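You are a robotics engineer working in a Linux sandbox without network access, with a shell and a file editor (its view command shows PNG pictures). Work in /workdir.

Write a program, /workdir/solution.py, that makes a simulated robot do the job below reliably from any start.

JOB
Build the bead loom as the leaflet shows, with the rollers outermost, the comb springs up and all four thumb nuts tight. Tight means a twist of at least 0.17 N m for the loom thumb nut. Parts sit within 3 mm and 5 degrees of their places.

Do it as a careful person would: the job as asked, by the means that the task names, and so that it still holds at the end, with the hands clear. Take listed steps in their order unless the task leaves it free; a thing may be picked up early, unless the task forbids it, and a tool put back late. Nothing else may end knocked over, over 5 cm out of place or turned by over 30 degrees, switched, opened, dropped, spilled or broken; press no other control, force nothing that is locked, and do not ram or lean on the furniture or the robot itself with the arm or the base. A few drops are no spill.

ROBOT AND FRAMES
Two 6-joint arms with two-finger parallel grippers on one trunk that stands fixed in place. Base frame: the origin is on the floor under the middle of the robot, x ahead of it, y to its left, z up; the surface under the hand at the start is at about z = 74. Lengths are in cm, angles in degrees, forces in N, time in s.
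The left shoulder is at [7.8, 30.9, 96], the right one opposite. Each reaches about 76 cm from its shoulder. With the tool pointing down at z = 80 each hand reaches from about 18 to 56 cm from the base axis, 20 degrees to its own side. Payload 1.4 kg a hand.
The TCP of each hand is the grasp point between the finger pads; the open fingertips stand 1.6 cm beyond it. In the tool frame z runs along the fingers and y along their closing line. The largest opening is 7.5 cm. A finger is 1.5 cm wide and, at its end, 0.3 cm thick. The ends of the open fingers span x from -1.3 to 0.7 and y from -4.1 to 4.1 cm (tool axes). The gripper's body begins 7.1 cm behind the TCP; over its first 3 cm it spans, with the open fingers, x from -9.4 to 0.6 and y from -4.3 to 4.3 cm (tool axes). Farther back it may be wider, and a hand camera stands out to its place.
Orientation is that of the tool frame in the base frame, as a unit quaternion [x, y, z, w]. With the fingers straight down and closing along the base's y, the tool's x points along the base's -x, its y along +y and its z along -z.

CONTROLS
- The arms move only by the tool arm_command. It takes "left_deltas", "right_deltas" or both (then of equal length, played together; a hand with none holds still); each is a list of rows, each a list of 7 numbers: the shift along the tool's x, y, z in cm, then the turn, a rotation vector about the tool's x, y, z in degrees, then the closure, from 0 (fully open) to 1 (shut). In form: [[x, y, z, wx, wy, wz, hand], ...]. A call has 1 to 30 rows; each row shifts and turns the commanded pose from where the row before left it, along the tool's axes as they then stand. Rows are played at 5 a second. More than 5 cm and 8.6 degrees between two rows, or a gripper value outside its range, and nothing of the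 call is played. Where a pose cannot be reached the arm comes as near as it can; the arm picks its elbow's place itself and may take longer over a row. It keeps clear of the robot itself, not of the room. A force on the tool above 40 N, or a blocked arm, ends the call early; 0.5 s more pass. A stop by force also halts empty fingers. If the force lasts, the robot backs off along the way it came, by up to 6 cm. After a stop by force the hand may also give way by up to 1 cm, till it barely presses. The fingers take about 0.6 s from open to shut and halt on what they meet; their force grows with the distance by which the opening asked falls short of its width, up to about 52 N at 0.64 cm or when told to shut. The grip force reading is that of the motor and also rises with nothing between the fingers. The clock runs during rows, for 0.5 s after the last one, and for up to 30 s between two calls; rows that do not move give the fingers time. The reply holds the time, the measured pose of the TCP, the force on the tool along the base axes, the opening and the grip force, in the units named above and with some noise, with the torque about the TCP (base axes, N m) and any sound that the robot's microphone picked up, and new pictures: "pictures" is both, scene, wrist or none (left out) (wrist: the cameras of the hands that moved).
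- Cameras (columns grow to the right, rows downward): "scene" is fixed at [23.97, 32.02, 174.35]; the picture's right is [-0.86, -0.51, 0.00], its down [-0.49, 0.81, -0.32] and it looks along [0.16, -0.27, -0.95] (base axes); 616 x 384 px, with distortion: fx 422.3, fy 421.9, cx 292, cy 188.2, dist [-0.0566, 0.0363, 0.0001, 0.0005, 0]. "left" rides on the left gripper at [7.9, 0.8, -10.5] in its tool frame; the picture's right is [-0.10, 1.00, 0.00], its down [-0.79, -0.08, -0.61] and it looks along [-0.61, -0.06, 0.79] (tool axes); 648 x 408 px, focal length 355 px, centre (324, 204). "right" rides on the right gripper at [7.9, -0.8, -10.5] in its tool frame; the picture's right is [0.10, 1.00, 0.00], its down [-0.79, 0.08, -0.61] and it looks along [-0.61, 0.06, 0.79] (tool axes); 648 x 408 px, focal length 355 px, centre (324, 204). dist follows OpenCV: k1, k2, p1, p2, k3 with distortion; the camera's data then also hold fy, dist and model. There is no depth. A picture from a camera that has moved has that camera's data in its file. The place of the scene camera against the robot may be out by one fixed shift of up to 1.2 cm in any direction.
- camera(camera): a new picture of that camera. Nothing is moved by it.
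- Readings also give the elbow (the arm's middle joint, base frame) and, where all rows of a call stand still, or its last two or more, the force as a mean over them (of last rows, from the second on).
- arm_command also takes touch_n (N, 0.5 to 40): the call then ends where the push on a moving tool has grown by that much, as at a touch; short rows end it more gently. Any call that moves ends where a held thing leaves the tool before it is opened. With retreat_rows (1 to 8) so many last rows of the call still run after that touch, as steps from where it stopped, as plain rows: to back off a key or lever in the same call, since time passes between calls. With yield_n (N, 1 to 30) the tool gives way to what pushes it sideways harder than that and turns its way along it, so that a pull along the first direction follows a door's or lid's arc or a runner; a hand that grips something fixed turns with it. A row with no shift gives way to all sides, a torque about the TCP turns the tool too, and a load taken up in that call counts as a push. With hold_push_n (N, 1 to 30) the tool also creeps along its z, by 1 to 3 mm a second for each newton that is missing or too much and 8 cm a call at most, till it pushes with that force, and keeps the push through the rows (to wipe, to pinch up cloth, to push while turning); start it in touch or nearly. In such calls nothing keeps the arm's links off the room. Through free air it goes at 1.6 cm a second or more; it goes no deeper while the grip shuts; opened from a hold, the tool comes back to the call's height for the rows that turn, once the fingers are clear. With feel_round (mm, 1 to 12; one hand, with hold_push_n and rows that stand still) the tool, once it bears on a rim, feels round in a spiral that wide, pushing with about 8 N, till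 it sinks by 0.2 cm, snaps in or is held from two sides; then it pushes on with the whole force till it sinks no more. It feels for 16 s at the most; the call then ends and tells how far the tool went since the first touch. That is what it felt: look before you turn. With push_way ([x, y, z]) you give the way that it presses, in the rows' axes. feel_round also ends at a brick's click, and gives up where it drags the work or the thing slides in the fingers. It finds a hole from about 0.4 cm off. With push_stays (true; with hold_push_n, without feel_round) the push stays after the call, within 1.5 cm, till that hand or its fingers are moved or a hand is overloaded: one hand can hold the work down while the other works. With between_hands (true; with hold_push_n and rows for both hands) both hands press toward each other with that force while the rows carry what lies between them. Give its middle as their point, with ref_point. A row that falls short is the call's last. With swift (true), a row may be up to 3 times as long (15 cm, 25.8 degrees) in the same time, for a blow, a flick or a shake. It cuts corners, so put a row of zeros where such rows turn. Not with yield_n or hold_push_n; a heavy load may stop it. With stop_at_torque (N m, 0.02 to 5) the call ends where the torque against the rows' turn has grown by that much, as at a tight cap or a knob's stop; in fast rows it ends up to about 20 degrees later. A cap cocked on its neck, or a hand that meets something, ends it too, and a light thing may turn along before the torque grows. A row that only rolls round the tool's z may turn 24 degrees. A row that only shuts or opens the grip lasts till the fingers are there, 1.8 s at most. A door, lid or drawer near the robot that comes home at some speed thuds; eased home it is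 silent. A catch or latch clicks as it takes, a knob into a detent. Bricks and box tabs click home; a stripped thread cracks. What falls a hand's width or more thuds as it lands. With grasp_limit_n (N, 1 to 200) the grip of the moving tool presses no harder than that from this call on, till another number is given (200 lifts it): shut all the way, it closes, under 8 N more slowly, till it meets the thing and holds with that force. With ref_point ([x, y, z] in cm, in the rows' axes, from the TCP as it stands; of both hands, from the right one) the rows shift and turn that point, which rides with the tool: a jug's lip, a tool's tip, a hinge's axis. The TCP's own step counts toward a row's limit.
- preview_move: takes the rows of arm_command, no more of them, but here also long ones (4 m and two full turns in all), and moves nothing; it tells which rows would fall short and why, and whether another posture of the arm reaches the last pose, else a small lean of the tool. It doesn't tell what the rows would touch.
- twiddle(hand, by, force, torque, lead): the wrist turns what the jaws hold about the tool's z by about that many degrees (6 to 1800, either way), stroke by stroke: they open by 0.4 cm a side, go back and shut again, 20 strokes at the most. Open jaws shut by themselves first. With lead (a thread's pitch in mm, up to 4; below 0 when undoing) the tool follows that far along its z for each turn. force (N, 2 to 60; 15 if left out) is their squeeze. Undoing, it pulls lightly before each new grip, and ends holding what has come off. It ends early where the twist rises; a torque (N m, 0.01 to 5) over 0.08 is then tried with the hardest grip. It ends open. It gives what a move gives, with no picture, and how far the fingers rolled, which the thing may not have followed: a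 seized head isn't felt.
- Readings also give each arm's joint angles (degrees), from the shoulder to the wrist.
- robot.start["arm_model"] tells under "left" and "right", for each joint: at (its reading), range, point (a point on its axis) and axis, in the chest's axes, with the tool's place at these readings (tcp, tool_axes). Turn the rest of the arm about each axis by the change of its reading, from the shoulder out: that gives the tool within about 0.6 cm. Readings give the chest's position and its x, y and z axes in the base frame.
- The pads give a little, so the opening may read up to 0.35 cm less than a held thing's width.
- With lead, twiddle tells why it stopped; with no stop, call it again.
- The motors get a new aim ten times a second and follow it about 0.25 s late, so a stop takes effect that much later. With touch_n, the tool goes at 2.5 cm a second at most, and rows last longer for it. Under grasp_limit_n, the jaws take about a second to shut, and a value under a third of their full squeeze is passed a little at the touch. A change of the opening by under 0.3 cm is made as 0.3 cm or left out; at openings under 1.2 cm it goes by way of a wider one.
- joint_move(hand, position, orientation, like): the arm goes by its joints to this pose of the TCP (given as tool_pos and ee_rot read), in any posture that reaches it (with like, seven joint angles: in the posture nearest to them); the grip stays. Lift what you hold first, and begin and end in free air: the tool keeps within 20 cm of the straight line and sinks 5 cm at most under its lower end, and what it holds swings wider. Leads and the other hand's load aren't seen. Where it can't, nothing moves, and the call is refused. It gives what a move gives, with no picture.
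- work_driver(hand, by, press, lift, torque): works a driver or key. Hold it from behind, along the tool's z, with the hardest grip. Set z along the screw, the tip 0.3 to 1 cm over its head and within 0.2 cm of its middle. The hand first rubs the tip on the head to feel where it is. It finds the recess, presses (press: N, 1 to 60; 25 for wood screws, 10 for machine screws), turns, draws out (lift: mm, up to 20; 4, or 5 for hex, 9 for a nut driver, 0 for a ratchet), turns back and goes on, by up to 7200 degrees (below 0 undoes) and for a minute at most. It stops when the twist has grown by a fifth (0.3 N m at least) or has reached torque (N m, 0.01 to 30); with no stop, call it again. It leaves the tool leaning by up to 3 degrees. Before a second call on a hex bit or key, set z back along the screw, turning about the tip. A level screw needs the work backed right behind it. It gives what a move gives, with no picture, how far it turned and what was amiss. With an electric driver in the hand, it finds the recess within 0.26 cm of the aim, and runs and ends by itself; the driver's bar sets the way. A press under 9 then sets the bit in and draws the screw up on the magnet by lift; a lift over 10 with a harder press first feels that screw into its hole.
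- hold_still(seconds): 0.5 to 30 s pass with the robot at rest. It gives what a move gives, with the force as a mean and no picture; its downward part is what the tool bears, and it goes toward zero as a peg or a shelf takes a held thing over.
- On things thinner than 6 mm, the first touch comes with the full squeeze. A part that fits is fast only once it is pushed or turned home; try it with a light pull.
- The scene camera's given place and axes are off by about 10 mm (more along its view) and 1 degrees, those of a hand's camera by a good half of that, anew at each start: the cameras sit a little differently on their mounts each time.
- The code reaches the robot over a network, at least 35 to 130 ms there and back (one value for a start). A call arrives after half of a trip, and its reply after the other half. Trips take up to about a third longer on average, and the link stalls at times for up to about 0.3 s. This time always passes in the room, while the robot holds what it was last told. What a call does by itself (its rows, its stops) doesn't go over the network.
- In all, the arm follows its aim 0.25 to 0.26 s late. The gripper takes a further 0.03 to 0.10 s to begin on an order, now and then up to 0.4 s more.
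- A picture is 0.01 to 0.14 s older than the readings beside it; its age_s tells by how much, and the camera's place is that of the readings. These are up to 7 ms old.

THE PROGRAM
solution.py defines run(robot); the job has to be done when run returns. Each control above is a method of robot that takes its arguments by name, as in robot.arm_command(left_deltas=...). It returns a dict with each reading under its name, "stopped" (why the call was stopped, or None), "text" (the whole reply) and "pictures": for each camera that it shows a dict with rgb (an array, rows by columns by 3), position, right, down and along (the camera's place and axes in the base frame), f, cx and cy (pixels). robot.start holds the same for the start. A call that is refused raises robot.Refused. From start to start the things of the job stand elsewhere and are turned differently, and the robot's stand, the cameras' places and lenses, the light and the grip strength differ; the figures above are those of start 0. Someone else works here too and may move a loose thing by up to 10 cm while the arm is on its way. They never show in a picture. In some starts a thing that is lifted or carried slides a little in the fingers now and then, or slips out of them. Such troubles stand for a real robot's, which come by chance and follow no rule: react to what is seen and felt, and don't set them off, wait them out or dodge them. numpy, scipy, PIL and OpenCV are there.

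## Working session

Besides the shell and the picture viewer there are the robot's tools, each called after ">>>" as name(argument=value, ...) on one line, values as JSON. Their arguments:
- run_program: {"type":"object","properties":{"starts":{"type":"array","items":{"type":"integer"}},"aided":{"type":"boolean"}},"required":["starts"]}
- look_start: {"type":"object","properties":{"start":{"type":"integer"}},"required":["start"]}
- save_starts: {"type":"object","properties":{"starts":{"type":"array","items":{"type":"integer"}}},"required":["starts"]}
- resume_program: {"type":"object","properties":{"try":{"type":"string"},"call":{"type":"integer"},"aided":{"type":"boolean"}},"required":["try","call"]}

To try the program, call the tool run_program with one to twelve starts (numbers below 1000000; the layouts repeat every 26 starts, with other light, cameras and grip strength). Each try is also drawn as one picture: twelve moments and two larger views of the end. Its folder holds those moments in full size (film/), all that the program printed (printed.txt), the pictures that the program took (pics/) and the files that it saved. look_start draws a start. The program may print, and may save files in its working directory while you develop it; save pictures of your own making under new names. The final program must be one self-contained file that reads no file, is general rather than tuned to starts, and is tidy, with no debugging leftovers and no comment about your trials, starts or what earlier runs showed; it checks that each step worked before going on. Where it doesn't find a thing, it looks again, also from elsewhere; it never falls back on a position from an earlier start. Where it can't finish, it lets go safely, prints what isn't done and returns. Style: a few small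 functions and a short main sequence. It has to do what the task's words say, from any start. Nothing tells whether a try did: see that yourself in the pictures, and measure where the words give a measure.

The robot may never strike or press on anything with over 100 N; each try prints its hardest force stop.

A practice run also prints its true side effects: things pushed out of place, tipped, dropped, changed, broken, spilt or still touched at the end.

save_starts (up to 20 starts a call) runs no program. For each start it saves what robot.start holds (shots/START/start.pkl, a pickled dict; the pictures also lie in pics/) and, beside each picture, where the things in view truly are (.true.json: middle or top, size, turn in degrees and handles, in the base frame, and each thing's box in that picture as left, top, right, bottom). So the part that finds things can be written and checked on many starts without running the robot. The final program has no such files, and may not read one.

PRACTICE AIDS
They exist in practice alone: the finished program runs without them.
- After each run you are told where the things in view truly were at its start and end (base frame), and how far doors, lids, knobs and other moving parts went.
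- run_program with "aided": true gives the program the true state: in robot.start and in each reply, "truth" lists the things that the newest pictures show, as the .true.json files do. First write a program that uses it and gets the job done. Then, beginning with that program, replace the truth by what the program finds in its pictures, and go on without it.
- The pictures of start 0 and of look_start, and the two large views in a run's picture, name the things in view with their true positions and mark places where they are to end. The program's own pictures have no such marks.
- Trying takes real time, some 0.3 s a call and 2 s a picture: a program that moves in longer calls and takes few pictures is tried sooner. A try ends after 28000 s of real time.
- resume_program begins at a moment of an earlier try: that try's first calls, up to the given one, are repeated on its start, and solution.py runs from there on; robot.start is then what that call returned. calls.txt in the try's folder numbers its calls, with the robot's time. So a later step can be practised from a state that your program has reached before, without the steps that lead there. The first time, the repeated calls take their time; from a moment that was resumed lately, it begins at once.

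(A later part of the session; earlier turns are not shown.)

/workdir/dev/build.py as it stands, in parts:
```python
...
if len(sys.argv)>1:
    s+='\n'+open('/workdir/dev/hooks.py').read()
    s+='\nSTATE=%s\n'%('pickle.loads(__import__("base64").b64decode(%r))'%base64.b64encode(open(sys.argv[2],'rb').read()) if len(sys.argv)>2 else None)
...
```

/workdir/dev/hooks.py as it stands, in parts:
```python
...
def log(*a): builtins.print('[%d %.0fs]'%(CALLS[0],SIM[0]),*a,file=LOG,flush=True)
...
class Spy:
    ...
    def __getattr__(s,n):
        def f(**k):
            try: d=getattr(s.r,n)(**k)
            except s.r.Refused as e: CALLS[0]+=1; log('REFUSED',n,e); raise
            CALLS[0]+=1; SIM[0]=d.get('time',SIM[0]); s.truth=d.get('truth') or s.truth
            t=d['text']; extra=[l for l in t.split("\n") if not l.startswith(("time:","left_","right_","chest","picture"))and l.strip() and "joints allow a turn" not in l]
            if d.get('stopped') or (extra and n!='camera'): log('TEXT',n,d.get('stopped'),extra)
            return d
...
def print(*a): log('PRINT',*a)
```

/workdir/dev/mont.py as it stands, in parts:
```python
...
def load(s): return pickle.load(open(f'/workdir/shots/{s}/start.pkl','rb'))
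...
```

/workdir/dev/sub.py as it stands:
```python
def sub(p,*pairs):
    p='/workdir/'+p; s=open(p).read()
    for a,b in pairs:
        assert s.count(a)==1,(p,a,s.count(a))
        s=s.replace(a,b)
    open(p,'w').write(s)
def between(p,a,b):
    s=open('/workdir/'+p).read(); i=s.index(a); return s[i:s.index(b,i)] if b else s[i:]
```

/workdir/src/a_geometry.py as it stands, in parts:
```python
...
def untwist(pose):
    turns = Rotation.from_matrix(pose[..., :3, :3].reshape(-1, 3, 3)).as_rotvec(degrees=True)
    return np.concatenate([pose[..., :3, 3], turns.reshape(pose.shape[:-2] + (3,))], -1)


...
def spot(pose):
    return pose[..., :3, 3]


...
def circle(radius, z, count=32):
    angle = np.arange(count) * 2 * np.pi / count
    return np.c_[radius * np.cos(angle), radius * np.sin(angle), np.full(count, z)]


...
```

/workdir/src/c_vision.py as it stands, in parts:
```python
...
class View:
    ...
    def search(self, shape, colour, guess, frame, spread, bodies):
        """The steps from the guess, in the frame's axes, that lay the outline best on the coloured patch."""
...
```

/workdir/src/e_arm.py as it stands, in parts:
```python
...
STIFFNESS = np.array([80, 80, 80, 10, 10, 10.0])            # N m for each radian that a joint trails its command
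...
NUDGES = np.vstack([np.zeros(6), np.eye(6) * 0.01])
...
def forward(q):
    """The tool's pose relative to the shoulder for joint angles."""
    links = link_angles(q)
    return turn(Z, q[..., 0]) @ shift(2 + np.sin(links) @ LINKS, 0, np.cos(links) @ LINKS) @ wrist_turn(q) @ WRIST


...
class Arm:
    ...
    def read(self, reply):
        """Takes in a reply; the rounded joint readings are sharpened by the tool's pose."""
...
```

```bash
cd /workdir && python3 - <<'E'
exec(open('dev/sub.py').read())
sub('dev/hooks.py',('"chest","picture")','"chest","picture","stops so")'))
E
cat > dev/lg.sh <<'E'
# lg.sh run from to [filter]
awk -v a=$2 -v b=$3 '{n=substr($1,2)+0; if(n>=a&&n<=b)print}' /workdir/runs/$1/log.txt | grep -v "stops so far: [0-9]*'\]" | grep -E "${4:-.}" | sed -E 's/ +/ /g; s/\[ /[/g; s/ \]/]/g; s/^\[([0-9]+) [0-9]+s\]/\1/; s/([ [-])0\./\1./g' | cut -c1-${W:-150}
E
bash dev/lg.sh 017_start16 214 330
```

```text
214 CHECKPOINT put real 495 cpu 26
214 PLAN_NEXT
214 plan cheek left seat 2 cost .0 w 1.4 pick [42.48 38.96 80.06] [-.01 -.01 -1.] put z [. -. -1.]
214 TAKE
217 v52 CHEEK n136 e0.93 c1.00 at [42.81 39.55 75.94] d [.35 .61 -.13] [.54 -.04 .81]
217 v52 CHEEK n140 e0.91 c1.00 at [42.8 39.56 75.95] d [.35 .62 -.12] [.6 .03 .75]
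219 v53 CHEEK n134 e0.90 c0.99 at [42.86 39.42 75.9] d [.05 -.12 -.04] [.19 . -.25]
219 v53 CHEEK n138 e0.87 c1.00 at [42.85 39.44 75.9] d [.04 -.11 -.03] [.24 .01 -.28]
221 settle in 2 miss [-.39 -.32 -.77 .19 .18 .17]
224 settle in 2 miss [.33 -.61 .72 .12 -.33 .08]
227 taken F [-.4 -.7 -1.6] gap 1.33 lag [-.09 -2.19 -1.07 1.3 -.04 -.07]
227 CHECKPOINT taken real 527 cpu 27
227 PUT
230 v54 CHEEK n101 e0.89 c0.99 at [37.4 -.05 78.91] d [. -.09 -.11] [-.3 -.1 -.01]
230 v54 FRAME n146 e0.95 c1.00 at [41.1 11.92 74.17] d [.16 -.01 .17] [.31 .05 .26]
230 rest h 2.60 xy [.63 .6] [-.89 -.56 -.47] F [-.3 -.8 -.5]
232 v55 CHEEK n101 e0.89 c0.98 at [36.95 -.21 78.28] d [. . -.03] [.3 -.08 -.02]
232 v55 FRAME n144 e0.93 c1.00 at [41.1 11.82 74.18] d [. -.1 .18] [.27 .08 -.1]
240 settle in 8 miss [-7.06 -12.62 -.74 2.4 .97 -.91]
241 v56 CHEEK n101 e0.92 c0.99 at [37.06 .32 77.91] d [-.01 .01 .02] [-.04 .08 -.1]
241 v56 FRAME n143 e0.95 c1.00 at [41.12 11.88 74.22] d [.02 .06 .22] [.32 .15 .05]
249 settle in 8 miss [-4.57 -.14 .89 2.41 1.81 -.02]
250 v57 CHEEK n101 e0.91 c0.99 at [37.12 -.47 78.] d [-. -.01 .03] [-.44 .05 .01]
250 v57 FRAME n145 e0.93 c1.00 at [41.08 11.85 74.2] d [-.05 -.03 .2] [.42 .2 -.12]
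258 settle in 8 miss [-9.94 -12.4 1.49 2.91 1.64 -1.08]
259 v58 CHEEK n101 e0.88 c0.99 at [37.32 .12 77.84] d [-. . -.01] [.07 .05 .01]
259 v58 FRAME n146 e0.95 c1.00 at [41.1 11.87 74.18] d [.03 .02 .18] [.35 .18 .1]
267 settle in 8 miss [-2.85 -2.21 1.78 2.54 1.49 -.23]
267 LOWER off [.09 .15 1.5] [-2.8 -1.64 .16]
267 pulse h 1.50 xy [.09 .15] [-2.8 -1.64 .16] F [1.5 -1.2 1.5]
268 sink h 1.42 xy [.03 .18] [-2.72 -1.57 .12] F [-.6 .1 5.3]
269 bear h 1.40 xy [.08 .21] [-2.67 -1.65 .19] F [-1.1 .7 4.5]
270 bear h 1.35 xy [.15 .28] [-2.72 -1.59 .46] F [-.1 -.5 7.4]
271 bear h 1.27 xy [. .15] [-2.76 -1.47 .2] F [. -.5 11.4]
272 v59 CHEEK n101 e0.87 c0.99 at [36.84 -.52 77.8] d [-.01 -.01 -.01] [.07 .05 -.04]
272 v59 FRAME n143 e0.94 c1.00 at [41.04 11.72 74.19] d [-.06 -.14 .19] [.36 .26 -.21]
272 rest h 1.47 xy [.19 .3] [-2.73 -1.65 .33] F [.6 -2.4 4.]
274 v60 CHEEK n101 e0.88 c0.99 at [36.67 -.62 78.54] d [-.01 . .01] [-.1 .05 -.03]
274 v60 FRAME n142 e0.94 c1.00 at [41.04 11.81 74.22] d [-. .08 .22] [.43 .07 -.05]
282 settle in 8 miss [2.19 1.18 1.39 1.54 .67 .17]
283 v61 CHEEK n101 e0.83 c0.99 at [36.67 -.62 77.83] d [. -. -.] [-.01 .02 .02]
283 v61 FRAME n141 e0.97 c1.00 at [41.05 11.79 74.21] d [.01 -.01 .21] [.39 .18 .05]
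291 settle in 8 miss [1.41 -3.27 1.89 2.23 1.39 .33]
292 v62 CHEEK n101 e0.86 c0.99 at [36.8 -.31 77.78] d [. -. -.02] [.25 .04 .07]
292 v62 FRAME n142 e0.94 c1.00 at [41.1 11.86 74.21] d [.05 .07 .21] [.45 .2 .16]
300 settle in 8 miss [-.16 .2 .9 2.59 1.16 -.16]
301 v63 CHEEK n101 e0.90 c0.99 at [36.81 -.67 77.96] d [. . .02] [-.24 -.01 -.01]
301 v63 FRAME n143 e0.97 c1.00 at [41.04 11.74 74.21] d [-.06 -.12 .21] [.45 .2 -.22]
309 settle in 8 miss [-7.83 -11.16 -.57 3.25 1.6 -.84]
309 LOWER off [.39 .41 1.83] [-3.58 -1.76 .59]
309 pulse h 1.83 xy [.39 .41] [-3.58 -1.76 .59] F [1. -1.4 -.1]
310 sink h 1.41 xy [.55 .83] [-3.38 -1.55 1.24] F [-.7 -.2 2.6]
311 bear h 1.42 xy [.43 .73] [-3.28 -1.6 1.] F [.7 .4 4.5]
312 bear h 1.34 xy [.43 .79] [-3.3 -1.43 1.15] F [-.2 -.2 5.9]
313 bear h 1.25 xy [.37 .76] [-3.37 -1.27 1.1] F [. -.6 11.1]
314 v64 CHEEK n101 e0.88 c0.99 at [37.04 -.07 77.77] d [-. . -.03] [.42 .04 -.02]
314 v64 FRAME n143 e0.97 c1.00 at [41.04 11.74 74.17] d [-. -. .17] [.34 .25 .03]
314 rest h 1.46 xy [.4 .74] [-2.84 -1.5 .91] F [.1 -3.3 4.]
316 v65 CHEEK n101 e0.90 c0.99 at [36.87 -.49 78.42] d [. -. .09] [-.76 -.01 -.03]
316 v65 FRAME n143 e0.96 c1.00 at [41.06 11.86 74.2] d [.02 .12 .2] [.41 .09 .08]
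324 settle in 8 miss [-5.57 -5.73 1.3 1.77 .51 -.32]
325 v66 CHEEK n101 e0.85 c0.99 at [37.01 -.59 77.79] d [-. -. -.04] [.18 .04 .02]
325 v66 FRAME n143 e0.95 c1.00 at [41.07 11.75 74.19] d [.01 -.1 .19] [.33 .1 -.06]
```

```bash
cd /workdir && cat > dev/pl.py <<'E'
import pickle,sys,numpy as np
np.set_printoptions(precision=2,suppress=True,linewidth=200,sign=' ',floatmode='fixed')
DROOP=np.array([0.05, 0.25, 0.05, 0.05, 0, -0.05])
P=pickle.load(open('/workdir/runs/%s/plays.pkl'%sys.argv[1],'rb'))
f=lambda v:' '.join('%5.2f'%x for x in v)
for c,name,c0,m0,cs,m1,t,F,who,r in P:
    if int(sys.argv[2])<=c<=int(sys.argv[3]): print(c,who[:5].ljust(5),'kick',f(cs[0]+DROOP-m0),'| moved',f(m1-m0),'| lag',f(cs[-1]+DROOP-m1), '' if c>int(sys.argv[2]) else m0.round(0))
E
python3 dev/pl.py 017_start16 231 259
```

```text
231 follo kick -0.34  1.34 -0.78  1.08  0.92  0.74 | moved -0.91  1.09 -0.13  0.21  0.05  1.34 | lag -0.61  2.01 -2.03  1.53  1.04  1.07 [-47.00  41.00  83.00  52.00  -1.00 -42.00]
232 rest  kick  0.50 -0.06  0.03 -0.63  0.49  0.36 | moved  0.51 -0.13  0.01 -0.33 -0.04 -0.04 | lag -0.01  0.07  0.02 -0.30  0.53  0.40 
233 pulse kick -2.62  2.79 -0.00 -3.51 -2.61  1.54 | moved -0.31 -0.01  0.07 -1.61 -0.22  0.13 | lag  0.32  0.17 -0.07  0.52  0.45  0.30 
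234 pulse kick  0.22  3.01  0.00  3.63 -2.50  0.36 | moved  0.14 -0.01  0.01  0.71 -0.11  0.07 | lag  0.08  0.14 -0.01 -0.76  0.43  0.29 
235 pulse kick  0.26  3.24  0.00 -0.47 -3.40 -1.82 | moved -0.01  0.04  0.69 -0.22 -0.61 -0.31 | lag  0.27  0.09 -0.69 -0.25  0.74  0.40 
236 pulse kick  0.22 -3.52  0.02 -2.24  1.85  0.36 | moved  0.10 -1.22  0.89 -1.28  0.20 -0.00 | lag  0.12  1.04 -0.87  0.48  0.42  0.36 
237 pulse kick  0.23  3.90  0.03  1.97 -2.45  0.36 | moved  0.27  0.47  0.04  0.02 -0.19 -0.01 | lag -0.05 -0.19 -0.01 -0.54  0.53  0.37 
238 pulse kick -2.59 -2.81  0.00 -0.47  0.49 -1.49 | moved -0.07 -0.54  0.37 -0.12 -0.00 -0.55 | lag  0.14  0.51 -0.37 -0.35  0.49  0.77 
239 pulse kick  0.22  3.45  0.01 -1.75 -3.03  1.99 | moved  0.39  0.03  0.90 -0.83 -0.49  0.29 | lag -0.17  0.12 -0.88  0.18  0.69  0.28 
240 pulse kick -3.25 -3.02  0.03 -1.67  2.16  1.54 | moved  0.03 -1.00  0.82 -0.69  0.29  0.02 | lag -0.09  0.78 -0.79 -0.02  0.42  0.42 
241 rest  kick  0.46 -0.03  0.02 -0.55  0.49  0.36 | moved  0.55 -0.09  0.85 -0.19 -0.02 -0.03 | lag -0.09  0.06 -0.83 -0.36  0.51  0.39 
242 pulse kick -3.85  3.83 -3.51 -0.47  0.49  1.78 | moved -0.44  0.04 -0.02 -0.21  0.05  0.10 | lag  0.13  0.17 -0.58 -0.26  0.44  0.37 
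243 pulse kick -3.35  3.91 -3.59 -0.49  2.01  1.94 | moved -0.03  0.42 -0.54 -0.07  0.19  0.10 | lag -0.24 -0.28  0.03 -0.42  0.48  0.39 
244 pulse kick -3.47 -2.76 -0.00 -1.44  0.49  1.73 | moved -0.35 -0.50  0.32 -0.17  0.00  0.02 | lag  0.21  0.28 -0.32 -0.38  0.49  0.38 
245 pulse kick -2.85 -0.01  0.01 -1.80  2.16  1.93 | moved -0.27  0.03 -0.02 -0.23  0.19  0.16 | lag  0.20 -0.04  0.03 -0.43  0.48  0.29 
246 pulse kick  0.22  0.00 -0.00 -0.47 -2.34 -1.19 | moved  0.23 -0.03  0.01  0.02 -0.27 -0.21 | lag -0.01  0.03 -0.01 -0.49  0.62  0.49 
247 pulse kick -2.60 -0.00  0.00 -0.47  0.49 -1.12 | moved -0.25  0.03  0.01 -0.02  0.04 -0.27 | lag  0.37 -0.03 -0.01 -0.45  0.45  0.56 
248 pulse kick  0.22  0.00  0.00 -0.47  1.68  2.06 | moved  0.15 -0.04  0.06 -0.02  0.13  0.37 | lag  0.07  0.04 -0.06 -0.45  0.39  0.13 
249 pulse kick -2.68 -0.00  0.00 -1.41  2.14  1.52 | moved -0.22  0.03  0.04 -0.35  0.42  0.15 | lag  0.24 -0.03 -0.04 -0.18  0.25  0.32 
250 rest  kick  0.22  0.00  0.00 -0.51  0.52  0.36 | moved  0.22 -0.02  0.06 -0.03  0.00 -0.03 | lag -0.00  0.02 -0.06 -0.48  0.52  0.39 
251 pulse kick -3.08 -0.00  0.00  2.31  0.49  0.36 | moved -0.15 -0.03  0.30 -0.00 -0.01 -0.00 | lag  0.07  0.02 -0.30 -0.30  0.50  0.36 
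252 pulse kick -2.76 -2.25  0.01 -0.48  0.49 -1.20 | moved -0.40  0.00 -0.06 -0.06 -0.05 -0.14 | lag  0.40 -0.10  0.07 -0.42  0.54  0.42 
253 pulse kick  0.22 -2.33 -0.00  2.20  1.64  1.76 | moved  0.20 -0.01  0.02  0.05  0.11  0.16 | lag  0.02 -0.05 -0.02 -0.47  0.51  0.35 
254 pulse kick  0.33 -2.52  0.00 -0.47 -3.02 -1.08 | moved  0.34  0.00  0.04 -0.07 -0.59 -0.18 | lag -0.01 -0.10 -0.04 -0.40  0.73  0.49 
255 pulse kick -2.95 -2.69  0.00 -0.47  2.61  2.03 | moved -0.07 -0.26  0.20 -0.24  0.53  0.08 | lag  0.03  0.16 -0.20 -0.23  0.32  0.49 
256 pulse kick -2.90 -0.01  0.01  2.29  0.50  1.86 | moved  0.08 -0.00  0.01  0.18 -0.10 -0.09 | lag -0.10 -0.01 -0.01 -0.60  0.60  0.51 
257 pulse kick -3.07  0.00  0.00 -1.38  0.49  2.09 | moved  0.07 -0.03  0.04 -0.14  0.01  0.03 | lag -0.06  0.03 -0.04 -0.39  0.48  0.42 
258 pulse kick -3.15 -0.00  0.00 -0.47  0.49  2.15 | moved  0.13 -0.01  0.31 -0.18 -0.01  0.08 | lag -0.19  0.01 -0.31 -0.29  0.50  0.39 
259 rest  kick  0.50 -0.00  0.01 -0.48  0.49  0.36 | moved  0.57 -0.01  0.07 -0.04 -0.01 -0.03 | lag -0.07  0.00 -0.06 -0.44  0.50  0.39 
```

```bash
cd /workdir && cat > dev/lagplot.py <<'E'
import pickle,sys,numpy as np,cv2
DROOP=np.array([0.05, 0.25, 0.05, 0.05, 0, -0.05])
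rows=[]
for run,arm in [a.split(':') for a in sys.argv[1:]]:
    P=[p for p in pickle.load(open('/workdir/runs/%s/plays.pkl'%run,'rb')) if p[1][0]==arm]
    ims=[]
    for j in range(6):
        im=np.full((170,250,3),255,np.uint8)
        for k in (-2,-1,0,1,2): cv2.line(im,(0,85-k*28),(250,85-k*28),(200,200,200) if k else (0,0,0),1)
        for i,(c,name,c0,m0,cs,m1,t,F,who,r) in enumerate(P):
            if who!='follow' or len(cs)<3: continue
            d=(cs[-1]-cs[max(-5,-len(cs))])[j]
            if abs((m1-m0)[j])<1.0 or abs(d)<0.2: continue
            cv2.circle(im,(int(5+240*c/P[-1][0]),int(85-28*(cs[-1]+DROOP-m1)[j])),2,(0,0,220) if d>0 else (220,0,0),-1)
        cv2.putText(im,'%s %s j%d'%(run[4:],arm,j+1),(2,12),0,.4,(0,0,0),1); cv2.rectangle(im,(0,0),(249,169),(0,0,0)); ims.append(im)
    rows.append(np.hstack(ims))
cv2.imwrite('/workdir/view/a.png',np.vstack(rows))
E
python3 dev/lagplot.py 017_start16:l 017_start16:r 017_start0:l 017_start0:r 017_start4:l 017_start19:l
```

```text
(no output)
```

View /workdir/view/a.png

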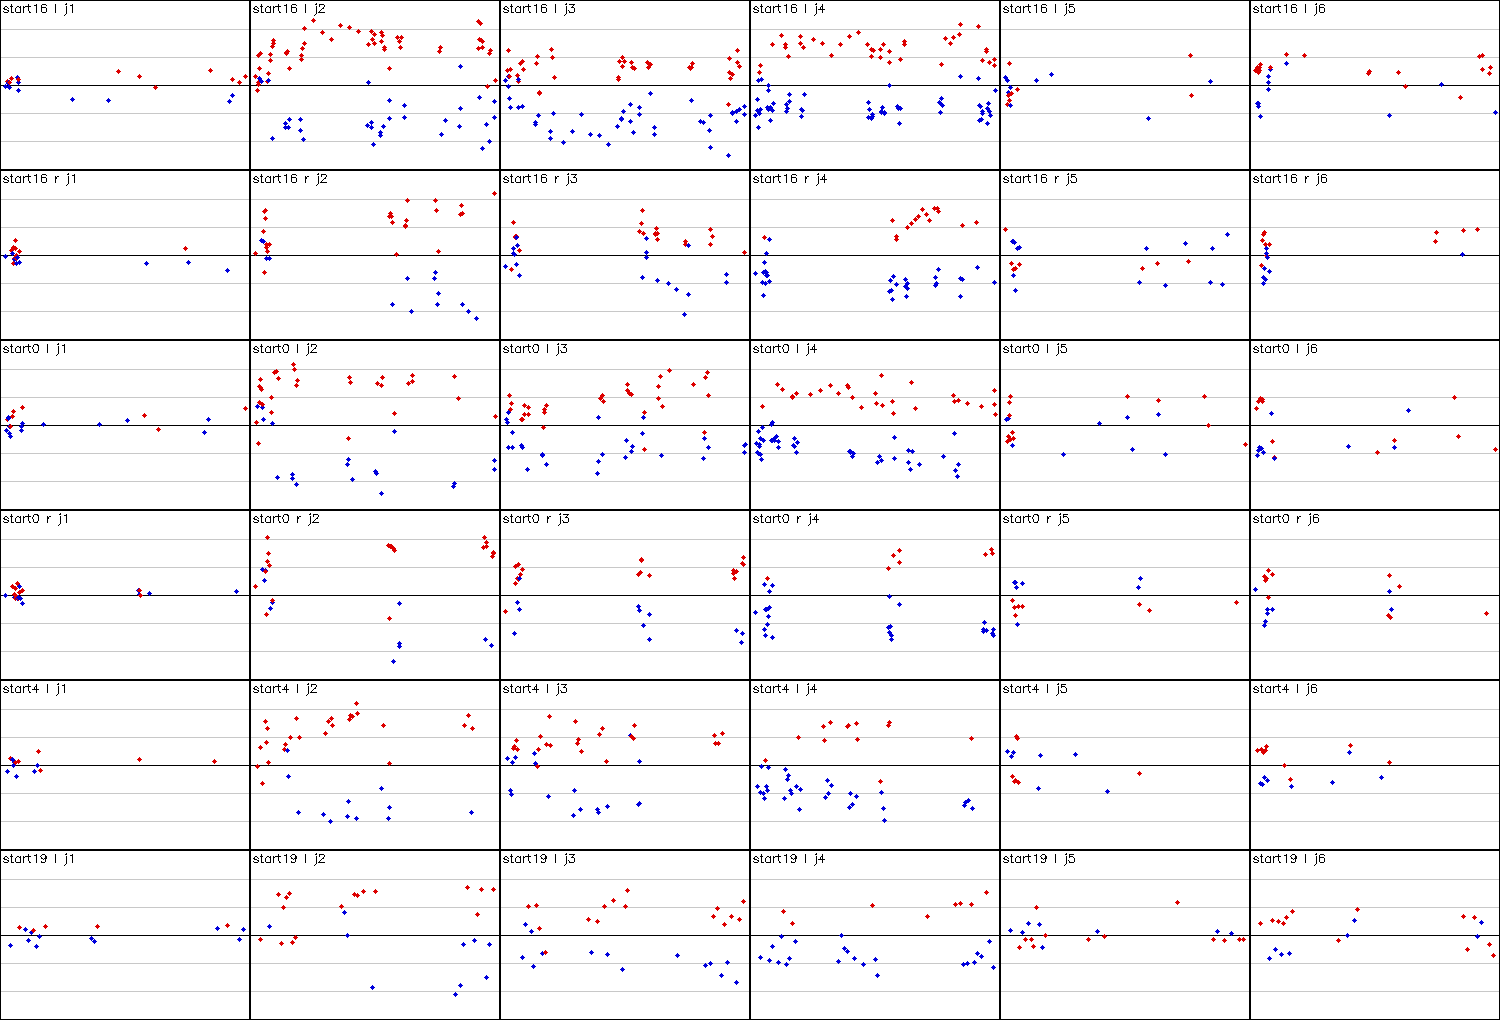

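```bash
cd /workdir && cat > dev/tau.py <<'E'
exec(open('/workdir/dev/lib.py').read())
def taus(run,arm):
    P=[p for p in pickle.load(open('/workdir/runs/%s/plays.pkl'%run,'rb')) if p[1][0]==arm]; out=[]
    for c,name,c0,m0,cs,m1,t,F,who,r in P:
        T=forward(m1+NUDGES); J=np.c_[(spot(T[1:])-spot(T[0]))/100,np.radians(untwist(T[1:]@inv(T[0]))[:,3:])]/np.radians(.01)
        tau=J@np.r_[F,r[name+'_wrist_torque']]; out.append((c,who,cs[-1]+DROOP-m1,np.degrees(-tau/STIFFNESS),m1-m0,m1))
    return out
if __name__=='__main__':
    rows=[]
    for a in sys.argv[1:]:
        O=taus(*a.split(':')); free=[o for o in O if o[1] in('follow','rest','pulse')]
        L=np.array([o[2] for o in free]); Tq=np.array([o[3] for o in free]); C=np.array([o[0] for o in free]); ims=[];im2=[]
        for j in range(6):
            im=np.full((200,250,3),255,np.uint8); cv2.line(im,(0,100),(250,100),(0,0,0)); cv2.line(im,(125,0),(125,200),(0,0,0))
            for l,t,c in zip(L[:,j],Tq[:,j],C): cv2.circle(im,(int(125+40*l),int(100-80*t)),1,(int(255*c/C.max()),0,255-int(255*c/C.max())),-1)
            ims.append(im); k=np.polyfit(L[:,j],Tq[:,j],1); print(a,j+1,k,np.std(Tq[:,j]-np.polyval(k,L[:,j])).round(2))
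            im=np.full((200,250,3),255,np.uint8); cv2.line(im,(0,100),(250,100),(0,0,0))
            for l,t,c in zip(L[:,j],Tq[:,j],C): cv2.circle(im,(int(250*c/C.max()),int(100-80*(t-k[0]*l))),1,(0,0,0),-1)
            im2.append(im)
        rows+=[np.hstack(ims),np.hstack(im2)]
    cv2.imwrite('/workdir/view/a.png',np.vstack(rows))
E
python3 dev/tau.py 017_start16:l 017_start0:l
```

```text
017_start16:l 1 [0.15 0.02] 0.17
017_start16:l 2 [0.09 0.02] 0.3
017_start16:l 3 [0.18 0.14] 0.33
017_start16:l 4 [-0.04  0.69] 1.73
017_start16:l 5 [0.11 0.14] 0.54
017_start16:l 6 [0.2  0.06] 0.26
017_start0:l 1 [ 0.03 -0.01] 0.17
017_start0:l 2 [ 0.11 -0.08] 0.29
017_start0:l 3 [ 0.2 -0.1] 0.32
017_start0:l 4 [ 0.48 -0.22] 1.79
017_start0:l 5 [ 0.21 -0.05] 0.54
017_start0:l 6 [0.36 0.03] 0.29
```

View /workdir/view/a.png

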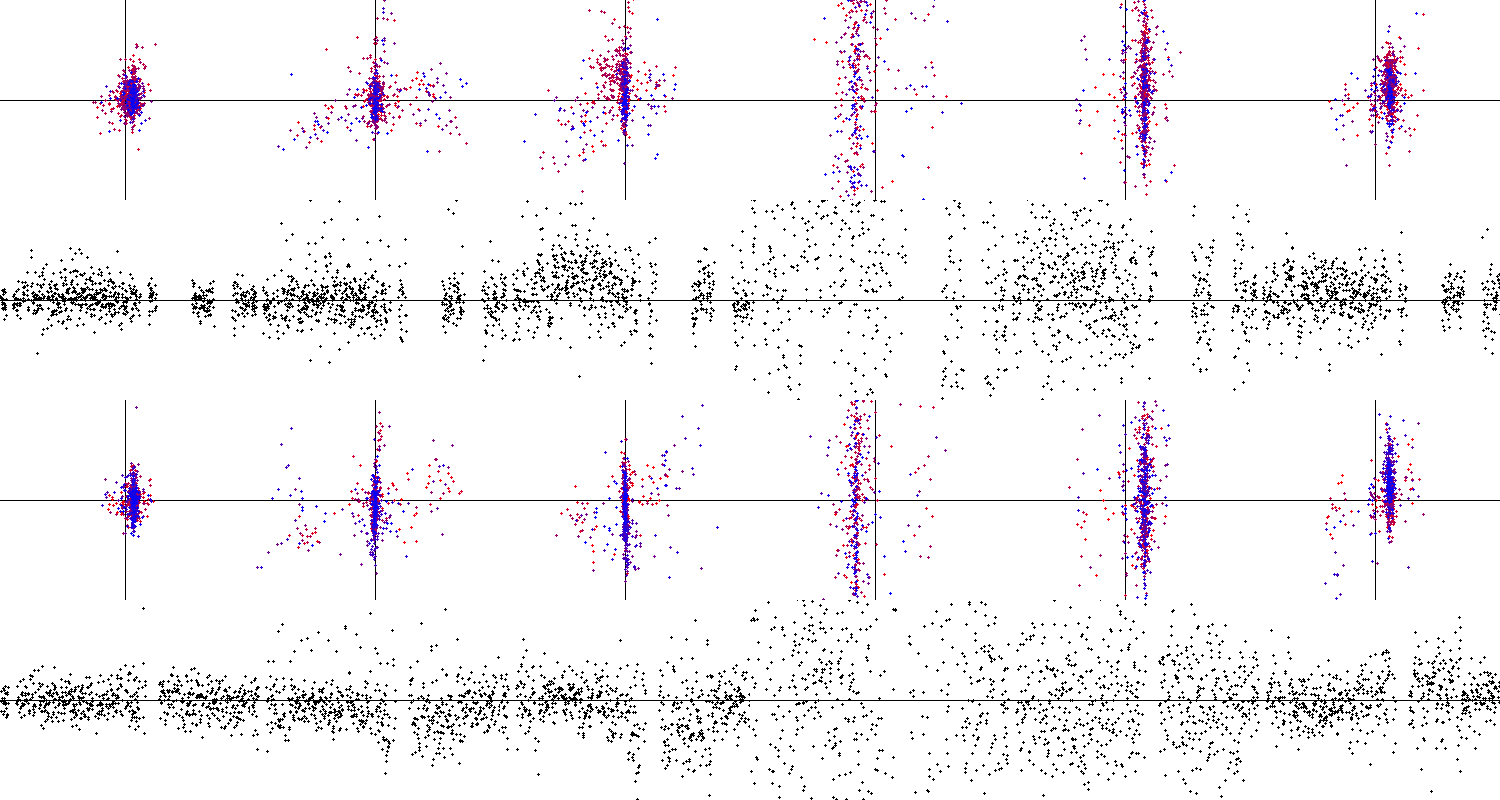

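```bash
cd /workdir && ls runs/017_start16 | grep -v "^v[0-9]\|^state" ; sed -n '233,236p' runs/017_start16/calls.txt | cut -c1-400; python3 - <<'E'
import pickle
P=pickle.load(open('/workdir/runs/017_start16/plays.pkl','rb')); print(P[230][-1])
E
python3 dev/pl.py 017_start16 96 135 | cut -c1-150
```

```text
calls.txt
film
film.png
log.txt
matches.pkl
pics
plays.pkl
printed.txt
solution.py
233 428.9 s arm_command
234 429.9 s arm_command
235 431.0 s arm_command
236 432.0 s arm_command
{'stopped': None, 'time': 434.0, 'left_tool_pos': [35.71, 1.05, 82.03], 'left_ee_rot': [0.703, 0.709, -0.018, 0.041], 'left_contact_force': [0.9, -1.1, -0.6], 'left_wrist_torque': [0.0, 0.04, -0.02], 'left_finger_gap': 1.32, 'left_grasp_force': 59.6, 'left_joint angles': [47.6, 41.0, 0.0, 85.1, 49.1, 88.2, -41.9], 'left_elbow': [19.01, 15.7, 115.9], 'right_tool_pos': [29.92, -41.05, 102.35], 'right_ee_rot': [0.212, 0.972, -0.021, 0.098], 'right_contact_force': [0.0, -0.4, -0.3], 'right_wrist_torque': [-0.01, -0.01, 0.0], 'right_finger_gap': 7.5, 'right_grasp_force': 0.1, 'right_joint angles': [-24.8, -2.1, 0.0, 95.9, 74.7, 89.9, -0.2], 'right_elbow': [6.89, -30.39, 122.4], "left joints allow a turn about the tool's z of": [70.0, -160.0], 'chest position': [-0.02, -0.01, 96.01], 'chest axes': [[1.0, 0.0, 0.0], [0.0, 1.0, 0.0], [0.0, 0.0, 1.0]]}
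96 bear  kick  0.01  2.56  0.59 -0.27 -0.95 -0.05 | moved -0.01  0.09  0.08 -0.11 -0.11 -0.05 | lag  0.07  2.98  0.80 -0.37 -1.27  0.07 [-12.00  33.00
97 press kick -0.11  3.53  1.96 -1.92 -1.54  0.00 | moved -0.16  0.10  0.14 -0.36 -0.06 -0.03 | lag -0.12  3.98  2.98 -3.11 -1.75 -0.03 
98 press kick -0.12  4.05  3.03 -3.21 -1.75 -0.03 | moved -0.06 -0.17  0.28 -0.31  0.01  0.08 | lag -0.06  4.29  2.80 -3.01 -1.75 -0.11 
99 press kick -0.05  4.80  3.10 -3.14 -2.24 -0.11 | moved  0.15  0.09  0.05 -0.10 -0.06 -0.12 | lag -0.19  5.22  3.35 -3.17 -2.66  0.02 
100 press kick -0.18  5.78  3.68 -3.41 -3.14  0.01 | moved -0.10  0.07  0.47 -0.28 -0.08  0.05 | lag -0.08  6.27  3.54 -3.37 -3.54 -0.05 
101 press kick -0.07  6.37  3.61 -3.65 -3.52 -0.06 | moved -0.02  0.02 -0.11 -0.00  0.03  0.00 | lag -0.05  6.46  3.79 -3.93 -3.54 -0.08 
102 rest  kick  0.42 -0.06 -0.03 -0.47  0.71  0.47 | moved  0.32 -0.75 -0.22  0.31  0.46 -0.00 | lag  0.10  0.69  0.19 -0.78  0.25  0.47 
103 follo kick -0.60 -1.37 -0.80  1.12  0.95  0.74 | moved -0.38 -0.39 -0.10  0.59  0.09  0.11 | lag -0.40 -1.77 -1.00  1.42  1.09  0.75 
104 rest  kick  0.50  0.06  0.03 -0.63  0.49  0.36 | moved  0.37  0.15  0.04 -0.34 -0.09 -0.06 | lag  0.13 -0.09 -0.01 -0.29  0.58  0.42 
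105 pulse kick  0.22 -2.94  0.00 -0.48 -2.16 -2.06 | moved  0.04 -0.01 -0.00 -0.35 -0.20 -0.52 | lag  0.18 -0.26  0.00 -0.13  0.55  0.64 
106 pulse kick  0.22 -3.23 -0.00  3.25 -1.80  1.74 | moved  0.01 -0.22  0.28 -0.09 -0.06  0.36 | lag  0.21 -0.05 -0.28 -0.17  0.51  0.15 
107 pulse kick  0.22 -3.34  0.01  3.06  0.49 -1.29 | moved  0.02 -0.18  0.02 -0.06  0.01 -0.02 | lag  0.20 -0.05 -0.01 -0.34  0.48  0.32 
108 pulse kick  0.22 -3.18  0.00  3.37 -1.82 -1.42 | moved  0.02 -0.15 -0.03  0.38  0.00 -0.00 | lag  0.20  0.03  0.03 -0.72  0.44  0.27 
109 pulse kick  0.22 -0.00 -0.00 -1.54 -2.03 -1.71 | moved -0.02  0.04 -0.01 -0.33 -0.14 -0.24 | lag  0.24 -0.04  0.01 -0.26  0.55  0.49 
110 pulse kick  0.22  0.00 -0.00  3.09  1.52  1.16 | moved  0.03 -0.01  0.07  0.37 -0.00 -0.07 | lag  0.19  0.01 -0.07 -0.72  0.54  0.49 
111 pulse kick  0.22 -3.04  0.00 -1.74  0.49  1.35 | moved  0.12 -0.08  0.01 -0.13 -0.02  0.02 | lag  0.10  0.02 -0.01 -0.51  0.51  0.39 
112 pulse kick  0.24 -0.00  0.00 -1.61 -2.23  0.36 | moved -0.01  0.06 -0.02 -0.05 -0.16  0.01 | lag  0.25 -0.06  0.02 -0.50  0.50  0.35 
113 rest  kick  0.22  0.00 -0.00 -0.47  0.49  0.36 | moved -0.02  0.02 -0.04  0.04  0.05  0.01 | lag  0.24 -0.01  0.04 -0.51  0.44  0.35 
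114 sink  kick  0.22  1.60 -0.00 -0.47  0.49  0.36 | moved  0.06  0.63  0.09 -0.25 -0.05  0.01 | lag  0.16  1.80 -0.09 -0.22  0.54  0.35 
115 bear  kick  0.01  1.93  0.11 -0.15 -0.02  0.13 | moved -0.05  0.03  0.03  0.01 -0.11 -0.01 | lag -0.09  2.03  0.28 -0.08 -0.48 -0.08 
116 press kick -0.31  2.70  1.20 -1.32 -0.53  0.20 | moved -0.19  0.17  0.08 -0.29 -0.11 -0.02 | lag -0.34  3.20  2.03 -2.26 -0.47  0.51 
117 press kick -0.34  3.28  2.09 -2.39 -0.47  0.51 | moved -0.10 -0.01  0.04 -0.04  0.06  0.10 | lag -0.24  3.36  2.10 -2.48 -0.52  0.41 
118 press kick -0.23  3.88  2.40 -2.61 -1.00  0.41 | moved  0.00  0.11  0.01 -0.08 -0.10  0.03 | lag -0.23  4.29  2.70 -2.66 -1.38  0.37 
119 press kick -0.22  4.84  3.03 -2.87 -1.84  0.37 | moved  0.03  0.06  0.09 -0.18 -0.05 -0.01 | lag -0.24  5.34  3.27 -2.90 -2.26  0.38 
120 press kick -0.24  5.89  3.60 -3.09 -2.72  0.38 | moved -0.01  0.09  0.31 -0.10  0.02 -0.03 | lag -0.22  6.36  3.62 -3.18 -3.21  0.41 
121 press kick -0.22  6.44  3.67 -3.42 -3.21  0.40 | moved  0.01  0.06 -0.17  0.00 -0.03 -0.00 | lag -0.23  6.46  3.89 -3.66 -3.19  0.38 
122 rest  kick  0.50 -0.06 -0.03 -0.47  0.71  0.36 | moved  0.29 -0.65 -0.23  0.37  0.41 -0.08 | lag  0.21  0.59  0.20 -0.84  0.30  0.44 
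123 follo kick  0.34 -1.36 -0.80  1.12  0.94 -0.09 | moved  0.29 -0.26 -0.14  1.03  0.70 -0.03 | lag  0.17 -1.34 -1.59  1.78  1.15 -0.15 
124 rest  kick  0.22  0.05  0.03 -0.63  0.49  0.49 | moved -0.03  0.08  0.07 -0.26 -0.02  0.08 | lag  0.25 -0.03 -0.04 -0.37  0.51  0.41 
125 pulse kick  0.22 -3.76  0.00 -2.03  1.71 -1.90 | moved  0.05 -0.53 -0.06 -0.54  0.04 -0.43 | lag  0.17  0.22  0.06 -0.11  0.51  0.58 
126 pulse kick  0.22  2.82 -0.00  3.29 -1.88  1.42 | moved -0.02  0.12  0.01  0.79 -0.09  0.25 | lag  0.24 -0.04 -0.01 -1.03  0.55  0.16 
127 pulse kick  0.22  0.00  0.00 -2.21  1.78 -1.48 | moved  0.05  0.00  0.05 -0.41  0.13 -0.07 | lag  0.17  0.00 -0.05 -0.37  0.42  0.32 
128 pulse kick  0.22 -0.00  0.00 -1.39 -2.03 -1.47 | moved  0.00 -0.00 -0.04 -0.09 -0.18 -0.13 | lag  0.22  0.00  0.04 -0.44  0.58  0.40 
129 rest  kick  0.22 -0.00 -0.00 -0.47  0.49  0.36 | moved  0.01  0.00 -0.01 -0.01  0.00 -0.01 | lag  0.21 -0.00  0.01 -0.46  0.49  0.37 
130 sink  kick  0.22  1.60 -0.00 -0.47  0.49  0.36 | moved  0.04  1.28  0.11 -0.53  0.10  0.02 | lag  0.18  1.33 -0.11  0.06  0.39  0.34 
131 press kick -0.12  1.81  0.72 -1.14  0.07  0.25 | moved -0.28  1.01  0.60 -1.57 -0.13  0.02 | lag -0.15  1.28  0.95 -0.78 -0.12  0.14 
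132 press kick -0.14  1.62  1.18 -1.35 -0.12  0.13 | moved  0.09  0.12  0.16 -0.39  0.01  0.00 | lag -0.23  1.84  1.25 -1.55 -0.13  0.13 
133 press kick -0.23  1.84  1.25 -1.54 -0.13  0.13 | moved  0.01  0.02 -0.01 -0.01  0.00 -0.01 | lag -0.24  1.82  1.26 -1.53 -0.13  0.14 
134 press kick -0.23  2.33  1.55 -1.67 -0.64  0.13 | moved -0.08  0.08  0.06 -0.08 -0.08 -0.01 | lag -0.15  2.77  1.78 -1.73 -1.06  0.14 
135 press kick -0.14  3.28  2.07 -1.88 -1.56  0.14 | moved -0.02  0.09  0.08 -0.13  0.02  0.01 | lag -0.11  3.70  2.29 -1.89 -2.08  0.12 
```

```bash
cd /workdir && cat > dev/low.py <<'E'
import re,sys,numpy as np
np.set_printoptions(precision=2,suppress=True,linewidth=200,sign=' ',floatmode='fixed')
V=lambda s:np.array(s.split(),float)
for run in sys.argv[1:]:
    L=[l for l in open('/workdir/runs/%s/log.txt'%run) if 'stops so far' not in l or 'blocked' in l]; print(run); sets=[]
    for i,l in enumerate(L):
        if '  plan' in l: print('  ',' '.join(l.split()[3:12]),l.split('put z')[1].strip()); foot={'cheek':-1.45,'comb':-.3,'roller':-1.,'cap':0,'thumb':-.7}[l.split()[3]]
        if 'settle in' in l: sets.append(int(l.split()[4]))
        if 'taken F' in l: sets=[]
        if 'LOWER' in l:
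            seq=[]
            for m in L[i+1:]:
                g=re.search(r'(\w+) h (\S+) xy \[(.*?)\] \[(.*?)\] F \[(.*?)\]',m)
                if g:
                    a=V(g[4]); seq.append((g[1],float(g[2]),V(g[3])+foot*np.radians([a[1],-a[0]]),a,V(g[5])))
                    if g[1]=='rest': break
                elif 'LET_GO' in m or 'PRINT' in m: break
            s=[q for q in seq if q[0]=='sink'] or seq
            print('     %4s'%l[1:].split()[0],'pulses',sets,'sunk',s[0][2],'tilt',s[0][3].round(1),'end h %.2f'%seq[-1][1],seq[-1][2],'n',len(seq)); sets=[]
E
python3 dev/low.py 017_start0 017_start4 017_start16 017_start19 | sed -E 's/ +/ /g; s/([ [-])0\./\1./g'
```

```text
017_start0
 cheek left seat 1 cost .0 w 1.4 pick [-. . -1.]
 95 pulses [4, 0] sunk [ .09 -.01] tilt [ .50 -.30 .00] end h 1.66 [ .09 -.01] n 1
 109 pulses [6, 0] sunk [ .13 .03] tilt [ .70 -.30 .20] end h 1.74 [ .13 .03] n 1
 126 pulses [8, 0] sunk [ .10 .00] tilt [ .40 -.40 -.10] end h 1.71 [ .10 .00] n 1
 cheek left seat 3 cost .0 w 1.4 pick [-. . -1.]
 179 pulses [5, 4, 8, 1] sunk [ .12 .06] tilt [ .50 -.20 .00] end h 1.47 [ .16 -.04] n 6
 201 pulses [8, 3, 1, 0] sunk [ .17 -.02] tilt [ .50 -.50 .20] end h 1.80 [ .17 -.02] n 1
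 213 pulses [4, 0] sunk [ .14 .00] tilt [ .60 -.30 -.00] end h 1.73 [ .14 .00] n 1
 238 pulses [8, 8, 0] sunk [ .09 .07] tilt [ .60 -.30 -.10] end h 1.65 [ .09 .07] n 1
 274 pulses [8, 2, 8, 8] sunk [ .20 .06] tilt [ .30 -.60 .20] end h 1.52 [ .21 -.08] n 6
 304 pulses [8, 8, 3, 1] sunk [ .15 -.02] tilt [ .40 -.50 .10] end h 1.52 [ .20 -.03] n 6
 331 pulses [4, 1, 4, 8] sunk [ .06 -.04] tilt [-.00 .00 -.00] end h .01 [ .03 -.08] n 10
 cheek left seat 3 cost .7 w 1.4 pick [-. . -1.]
 373 pulses [1, 2, 1, 0] sunk [ .22 -.03] tilt [-.20 -.30 .20] end h 1.87 [ .22 -.03] n 1
 389 pulses [8, 0] sunk [ .20 -.05] tilt [-.30 -.30 .10] end h 1.80 [ .20 -.05] n 1
 406 pulses [2, 3, 2, 0] sunk [ .16 -.03] tilt [-.40 .10 -.10] end h 1.75 [ .16 -.03] n 1
 423 pulses [7, 1, 0] sunk [ .16 .09] tilt [-.10 .20 -.10] end h 1.75 [ .16 .09] n 1
 436 pulses [3, 1, 0] sunk [ .19 -.09] tilt [-.60 .10 .10] end h 1.80 [ .19 -.09] n 1
 cheek left seat 0 cost 2.3 w 6.8 pick [ .61 .03 -.79]
 497 pulses [3, 5, 4, 8] sunk [ .04 -.07] tilt [ .70 2.00 .10] end h -.06 [ .19 -.08] n 13
 cheek right seat 0 cost 1.2 w 1.4 pick [-.02 .26 -.97]
 cheek right seat 0 cost 1.5 w 1.4 pick [-.02 .38 -.92]
 551 pulses [4, 0] sunk [ .09 .03] tilt [ .10 .10 .20] end h 1.78 [ .09 .03] n 1
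 cheek left seat 2 cost 1.1 w 6.8 pick [ .38 .02 -.92]
 591 pulses [3, 0] sunk [ .05 -.07] tilt [ .20 .20 .20] end h 1.69 [ .05 -.07] n 1
 605 pulses [4, 1, 0] sunk [ .09 -.10] tilt [ .40 .60 .10] end h 1.85 [ .09 -.10] n 1
 622 pulses [6, 1, 0] sunk [ .10 -.07] tilt [ .10 .30 -.00] end h 1.78 [ .10 -.07] n 1
 641 pulses [4, 3, 1, 1] sunk [ .04 .07] tilt [ .40 .70 -.20] end h 1.55 [ .08 -.00] n 6
 657 pulses [4, 3, 0] sunk [ .09 -.19] tilt [-.40 .80 -.00] end h 1.83 [ .09 -.19] n 1
 692 pulses [8, 3, 6, 8] sunk [ .01 .11] tilt [ .40 1.20 .10] end h 1.51 [ .09 .07] n 6
 725 pulses [5, 6, 8, 4] sunk [-.08 .08] tilt [ .00 1.20 -.10] end h .01 [-.22 -.02] n 10
 roller left seat 1 cost 4.5 w 2.4 pick [ .61 .04 -.79]
 775 pulses [8, 2, 2, 0] sunk [ .14 .03] tilt [-.00 .20 .10] end h 3.29 [ .14 .03] n 1
 785 pulses [3, 0] sunk [ .05 -.05] tilt [-.00 -.00 -.10] end h 3.21 [ .05 -.05] n 1
 796 pulses [4, 0] sunk [ .10 .03] tilt [-.00 .10 .10] end h 3.24 [ .10 .03] n 1
 813 pulses [3, 2, 3, 0] sunk [ .06 .06] tilt [-.00 .30 -.00] end h 3.23 [ .06 .06] n 1
 826 pulses [4, 1, 0] sunk [ .09 -.10] tilt [-.00 .20 .10] end h 3.24 [ .09 -.10] n 1
 836 pulses [3, 0] sunk [ .20 .03] tilt [ .00 -.10 .10] end h 3.26 [ .20 .03] n 1
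 877 pulses [8, 8, 8, 8] sunk [-.29 -.01] tilt [-.20 3.30 -.10] end h -.13 [-.10 -.02] n 9
 roller right seat 0 cost .4 w 2.4 pick [ .13 .01 -.99]
 914 pulses [2, 2, 0] sunk [ .14 .08] tilt [ .00 -.70 -.00] end h 3.29 [ .14 .08] n 1
 comb bar right seat None cost 9.6 w 1.2 [ .16 .21 -.96]
017_start4
 cheek left seat 1 cost .1 w 1.4 pick [-. -.13 -.99]
 115 pulses [8, 8, 1, 8] sunk [ .02 .01] tilt [-1.30 .10 .10] end h .02 [-.04 -.07] n 12
 cheek left seat 3 cost .0 w 1.4 pick [-. -. -1.]
 160 pulses [8, 1, 1, 0] sunk [ .15 -.08] tilt [ .40 -.20 .10] end h 1.73 [ .15 -.08] n 1
 cheek left seat 0 cost 3.8 w 6.8 pick [ .71 -.01 -.71]
 226 pulses [5, 8, 8, 8] sunk [ .21 -.07] tilt [-.70 -1.20 .20] end h -.38 [-.07 -.18] n 9
 245 pulses [3] sunk [ .05 -.08] tilt [ .40 .10 .20] end h -.06 [-.03 -.05] n 4
 cheek right seat 0 cost 1.9 w 1.4 pick [ .01 .61 -.79]
 cheek right seat None cost 3.9 w 1.4 pick [ .19 -.33 -.92]
 281 pulses [2] sunk [ .16 .05] tilt [ .10 .10 -.00] end h .13 [ .06 .13] n 4
 cheek right seat 0 cost 1.6 w 1.4 pick [ . .13 -.99]
 341 pulses [8, 8, 8, 8] sunk [-.10 .08] tilt [ .20 -.90 -.30] end h .06 [ .03 .01] n 11
 cheek right seat None cost 5.2 w 6.8 pick [ .2 .33 -.92]
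 383 pulses [4] sunk [-.04 .26] tilt [ .70 .40 .20] end h .14 [-.17 .24] n 4
 cheek left seat 0 cost 4.6 w 6.8 pick [ .71 -.01 -.71]
 442 pulses [5, 8, 8, 8] sunk [-.03 -.11] tilt [-2.30 -1.20 -.70] end h -.35 [-.33 -.19] n 8
017_start16
 cheek left seat 1 cost .0 w 1.4 pick [ . -. -1.]
 93 pulses [4, 0] sunk [ .11 -.04] tilt [-.50 -.10 .20] end h 1.73 [ .11 -.04] n 1
 113 pulses [8, 0] sunk [ .08 -.04] tilt [-.90 -.20 -.20] end h 1.62 [ .08 -.04] n 1
 129 pulses [4, 0] sunk [ .14 -.01] tilt [-.60 -.50 -.00] end h 1.73 [ .14 -.01] n 1
 cheek left seat 0 cost .1 w 1.4 pick [ . -.13 -.99]
 198 pulses [8, 8, 8, 8] sunk [ .01 .05] tilt [-2.60 -1.20 -.10] end h .03 [-.00 .02] n 12
 cheek left seat 2 cost .0 w 1.4 pick [ . -. -1.]
 267 pulses [8, 8, 8, 8] sunk [ .07 .11] tilt [-2.70 -1.60 .10] end h 1.47 [ .23 .23] n 6
 309 pulses [8, 8, 8, 8] sunk [ .59 .74] tilt [-3.40 -1.60 1.20] end h 1.46 [ .44 .67] n 6
 351 pulses [8, 8, 8, 8] sunk [ .09 .36] tilt [-2.80 -1.70 .50] end h 1.46 [ .06 .35] n 6
 393 pulses [8, 8, 8, 8] sunk [ .15 .10] tilt [-3.40 -1.60 -.00] end h 1.51 [ .21 .08] n 7
 436 pulses [8, 8, 8, 8] sunk [ .02 .25] tilt [-2.50 -1.40 .40] end h 1.42 [ .03 .30] n 6
 478 pulses [8, 8, 8, 8] sunk [ .46 .37] tilt [-2.40 -1.20 .80] end h 1.43 [ .50 .47] n 6
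 520 pulses [8, 8, 8, 8] sunk [ .18 .16] tilt [-2.10 -.20 .50] end h 1.47 [ .22 .17] n 6
 536 pulses [4] sunk [-.08 .24] tilt [ .70 1.10 .40] end h -.18 [ .00 .25] n 4
 cheek left seat 2 cost .4 w 1.4 pick [ . -. -1.]
 572 pulses [4, 2, 2, 3] sunk [-.06 .01] tilt [-.50 .10 -.20] end h .03 [ .01 -.03] n 10
 cheek left seat 3 cost .0 w 1.4 pick [-. . -1.]
 612 pulses [6, 0] sunk [ .26 .02] tilt [ .20 -.80 -.30] end h 1.86 [ .26 .02] n 1
 roller right seat 0 cost .1 w 2.4 pick [ .13 . -.99]
 649 pulses [1, 0] sunk [ .08 .07] tilt [ .00 -.20 .10] end h 3.17 [ .08 .07] n 1
 roller left seat 1 cost .1 w 2.4 pick [ .13 . -.99]
 685 pulses [2, 0] sunk [ .16 .00] tilt [ .00 -.50 .20] end h 3.38 [ .16 .00] n 1
 comb bar right seat 0 cost .3 w 1.2 [ .26 . -.97]
 726 pulses [7, 1, 0] sunk [ .09 .14] tilt [-1.00 -.50 .20] end h 1.96 [ .09 .14] n 1
 741 pulses [7, 0] sunk [ .03 .06] tilt [-.30 1.10 .30] end h 1.90 [ .03 .06] n 1
 754 pulses [4, 0] sunk [ .04 .10] tilt [ .80 -.40 .20] end h 1.92 [ .04 .10] n 1
 777 pulses [4, 4, 1, 1] sunk [ .07 .08] tilt [ .40 -.70 .00] end h .60 [-.35 -.03] n 8
 795 pulses [5, 2, 0] sunk [ .08 -.03] tilt [ .40 -.80 .40] end h 1.78 [ .08 -.03] n 1
 808 pulses [3, 0] sunk [ .13 .04] tilt [ .20 -1.10 .00] end h 1.21 [ .13 .04] n 1
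 834 pulses [8, 5, 3, 0] sunk [-.10 .02] tilt [ .50 -.90 .20] end h 1.75 [-.10 .02] n 1
 849 pulses [2] sunk [ .07 .15] tilt [ .20 -.30 -.10] end h -.00 [ .05 -.06] n 4
 comb bar left seat 1 cost .3 w 1.2 [-.13 -. -.99]
 882 pulses [4, 3, 0] sunk [ .19 -.01] tilt [ .50 -.20 -.10] end h 1.93 [ .19 -.01] n 1
 903 pulses [2, 3, 2, 4] sunk [-.20 .07] tilt [ .80 .20 .10] end h .55 [ .17 -.01] n 7
 918 pulses [2, 3, 0] sunk [ .16 .00] tilt [ .20 -.60 .20] end h 1.94 [ .16 .00] n 1
 946 pulses [5, 1, 3, 8] sunk [-.18 .12] tilt [-.40 .60 .00] end h .09 [ .04 -.00] n 7
 comb bar right seat 0 cost .3 w 1.2 [ .26 . -.97]
 991 pulses [2, 5, 7, 0] sunk [ .11 .05] tilt [-.00 -.30 .00] end h 1.89 [ .11 .05] n 1
 1011 pulses [8, 2, 0] sunk [ .08 .13] tilt [ .30 -.10 .00] end h 1.95 [ .08 .13] n 1
 1026 pulses [5, 0] sunk [ .06 .08] tilt [-.80 -.30 .10] end h 1.88 [ .06 .08] n 1
 cap left seat 1 cost .0 w 2.3 pick [ . . -1.]
 cap left seat 1 cost .6 w 2.3 pick [-. . -1.]
 1068 pulses [3, 0] sunk [ .09 .07] tilt [-.80 .00 .20] end h 1.84 [ .09 .07] n 1
 cap left seat 3 cost .1 w 2.3 pick [-. . -1.]
 1107 pulses [1, 3, 2, 1] sunk [-.18 .00] tilt [-.40 2.10 .00] end h -.12 [-.02 .05] n 7
 cap right seat 0 cost 2.5 w 2.3 pick [-.01 .61 -.79]
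017_start19
 cheek left seat 1 cost .0 w 1.4 pick [ . -. -1.]
 108 pulses [6, 3, 2, 8] sunk [-.08 .06] tilt [-1.30 .20 .20] end h 1.17 [ .00 -.02] n 11
 124 pulses [1, 1, 0] sunk [ .12 .01] tilt [-.80 .20 -.00] end h 1.70 [ .12 .01] n 1
 cheek left seat 1 cost .4 w 1.4 pick [-. .13 -.99]
 cheek left seat 0 cost 2.0 w 6.8 pick [ .38 .01 -.92]
 cheek left seat 1 cost 1.5 w 1.4 pick [ . -.13 -.99]
```

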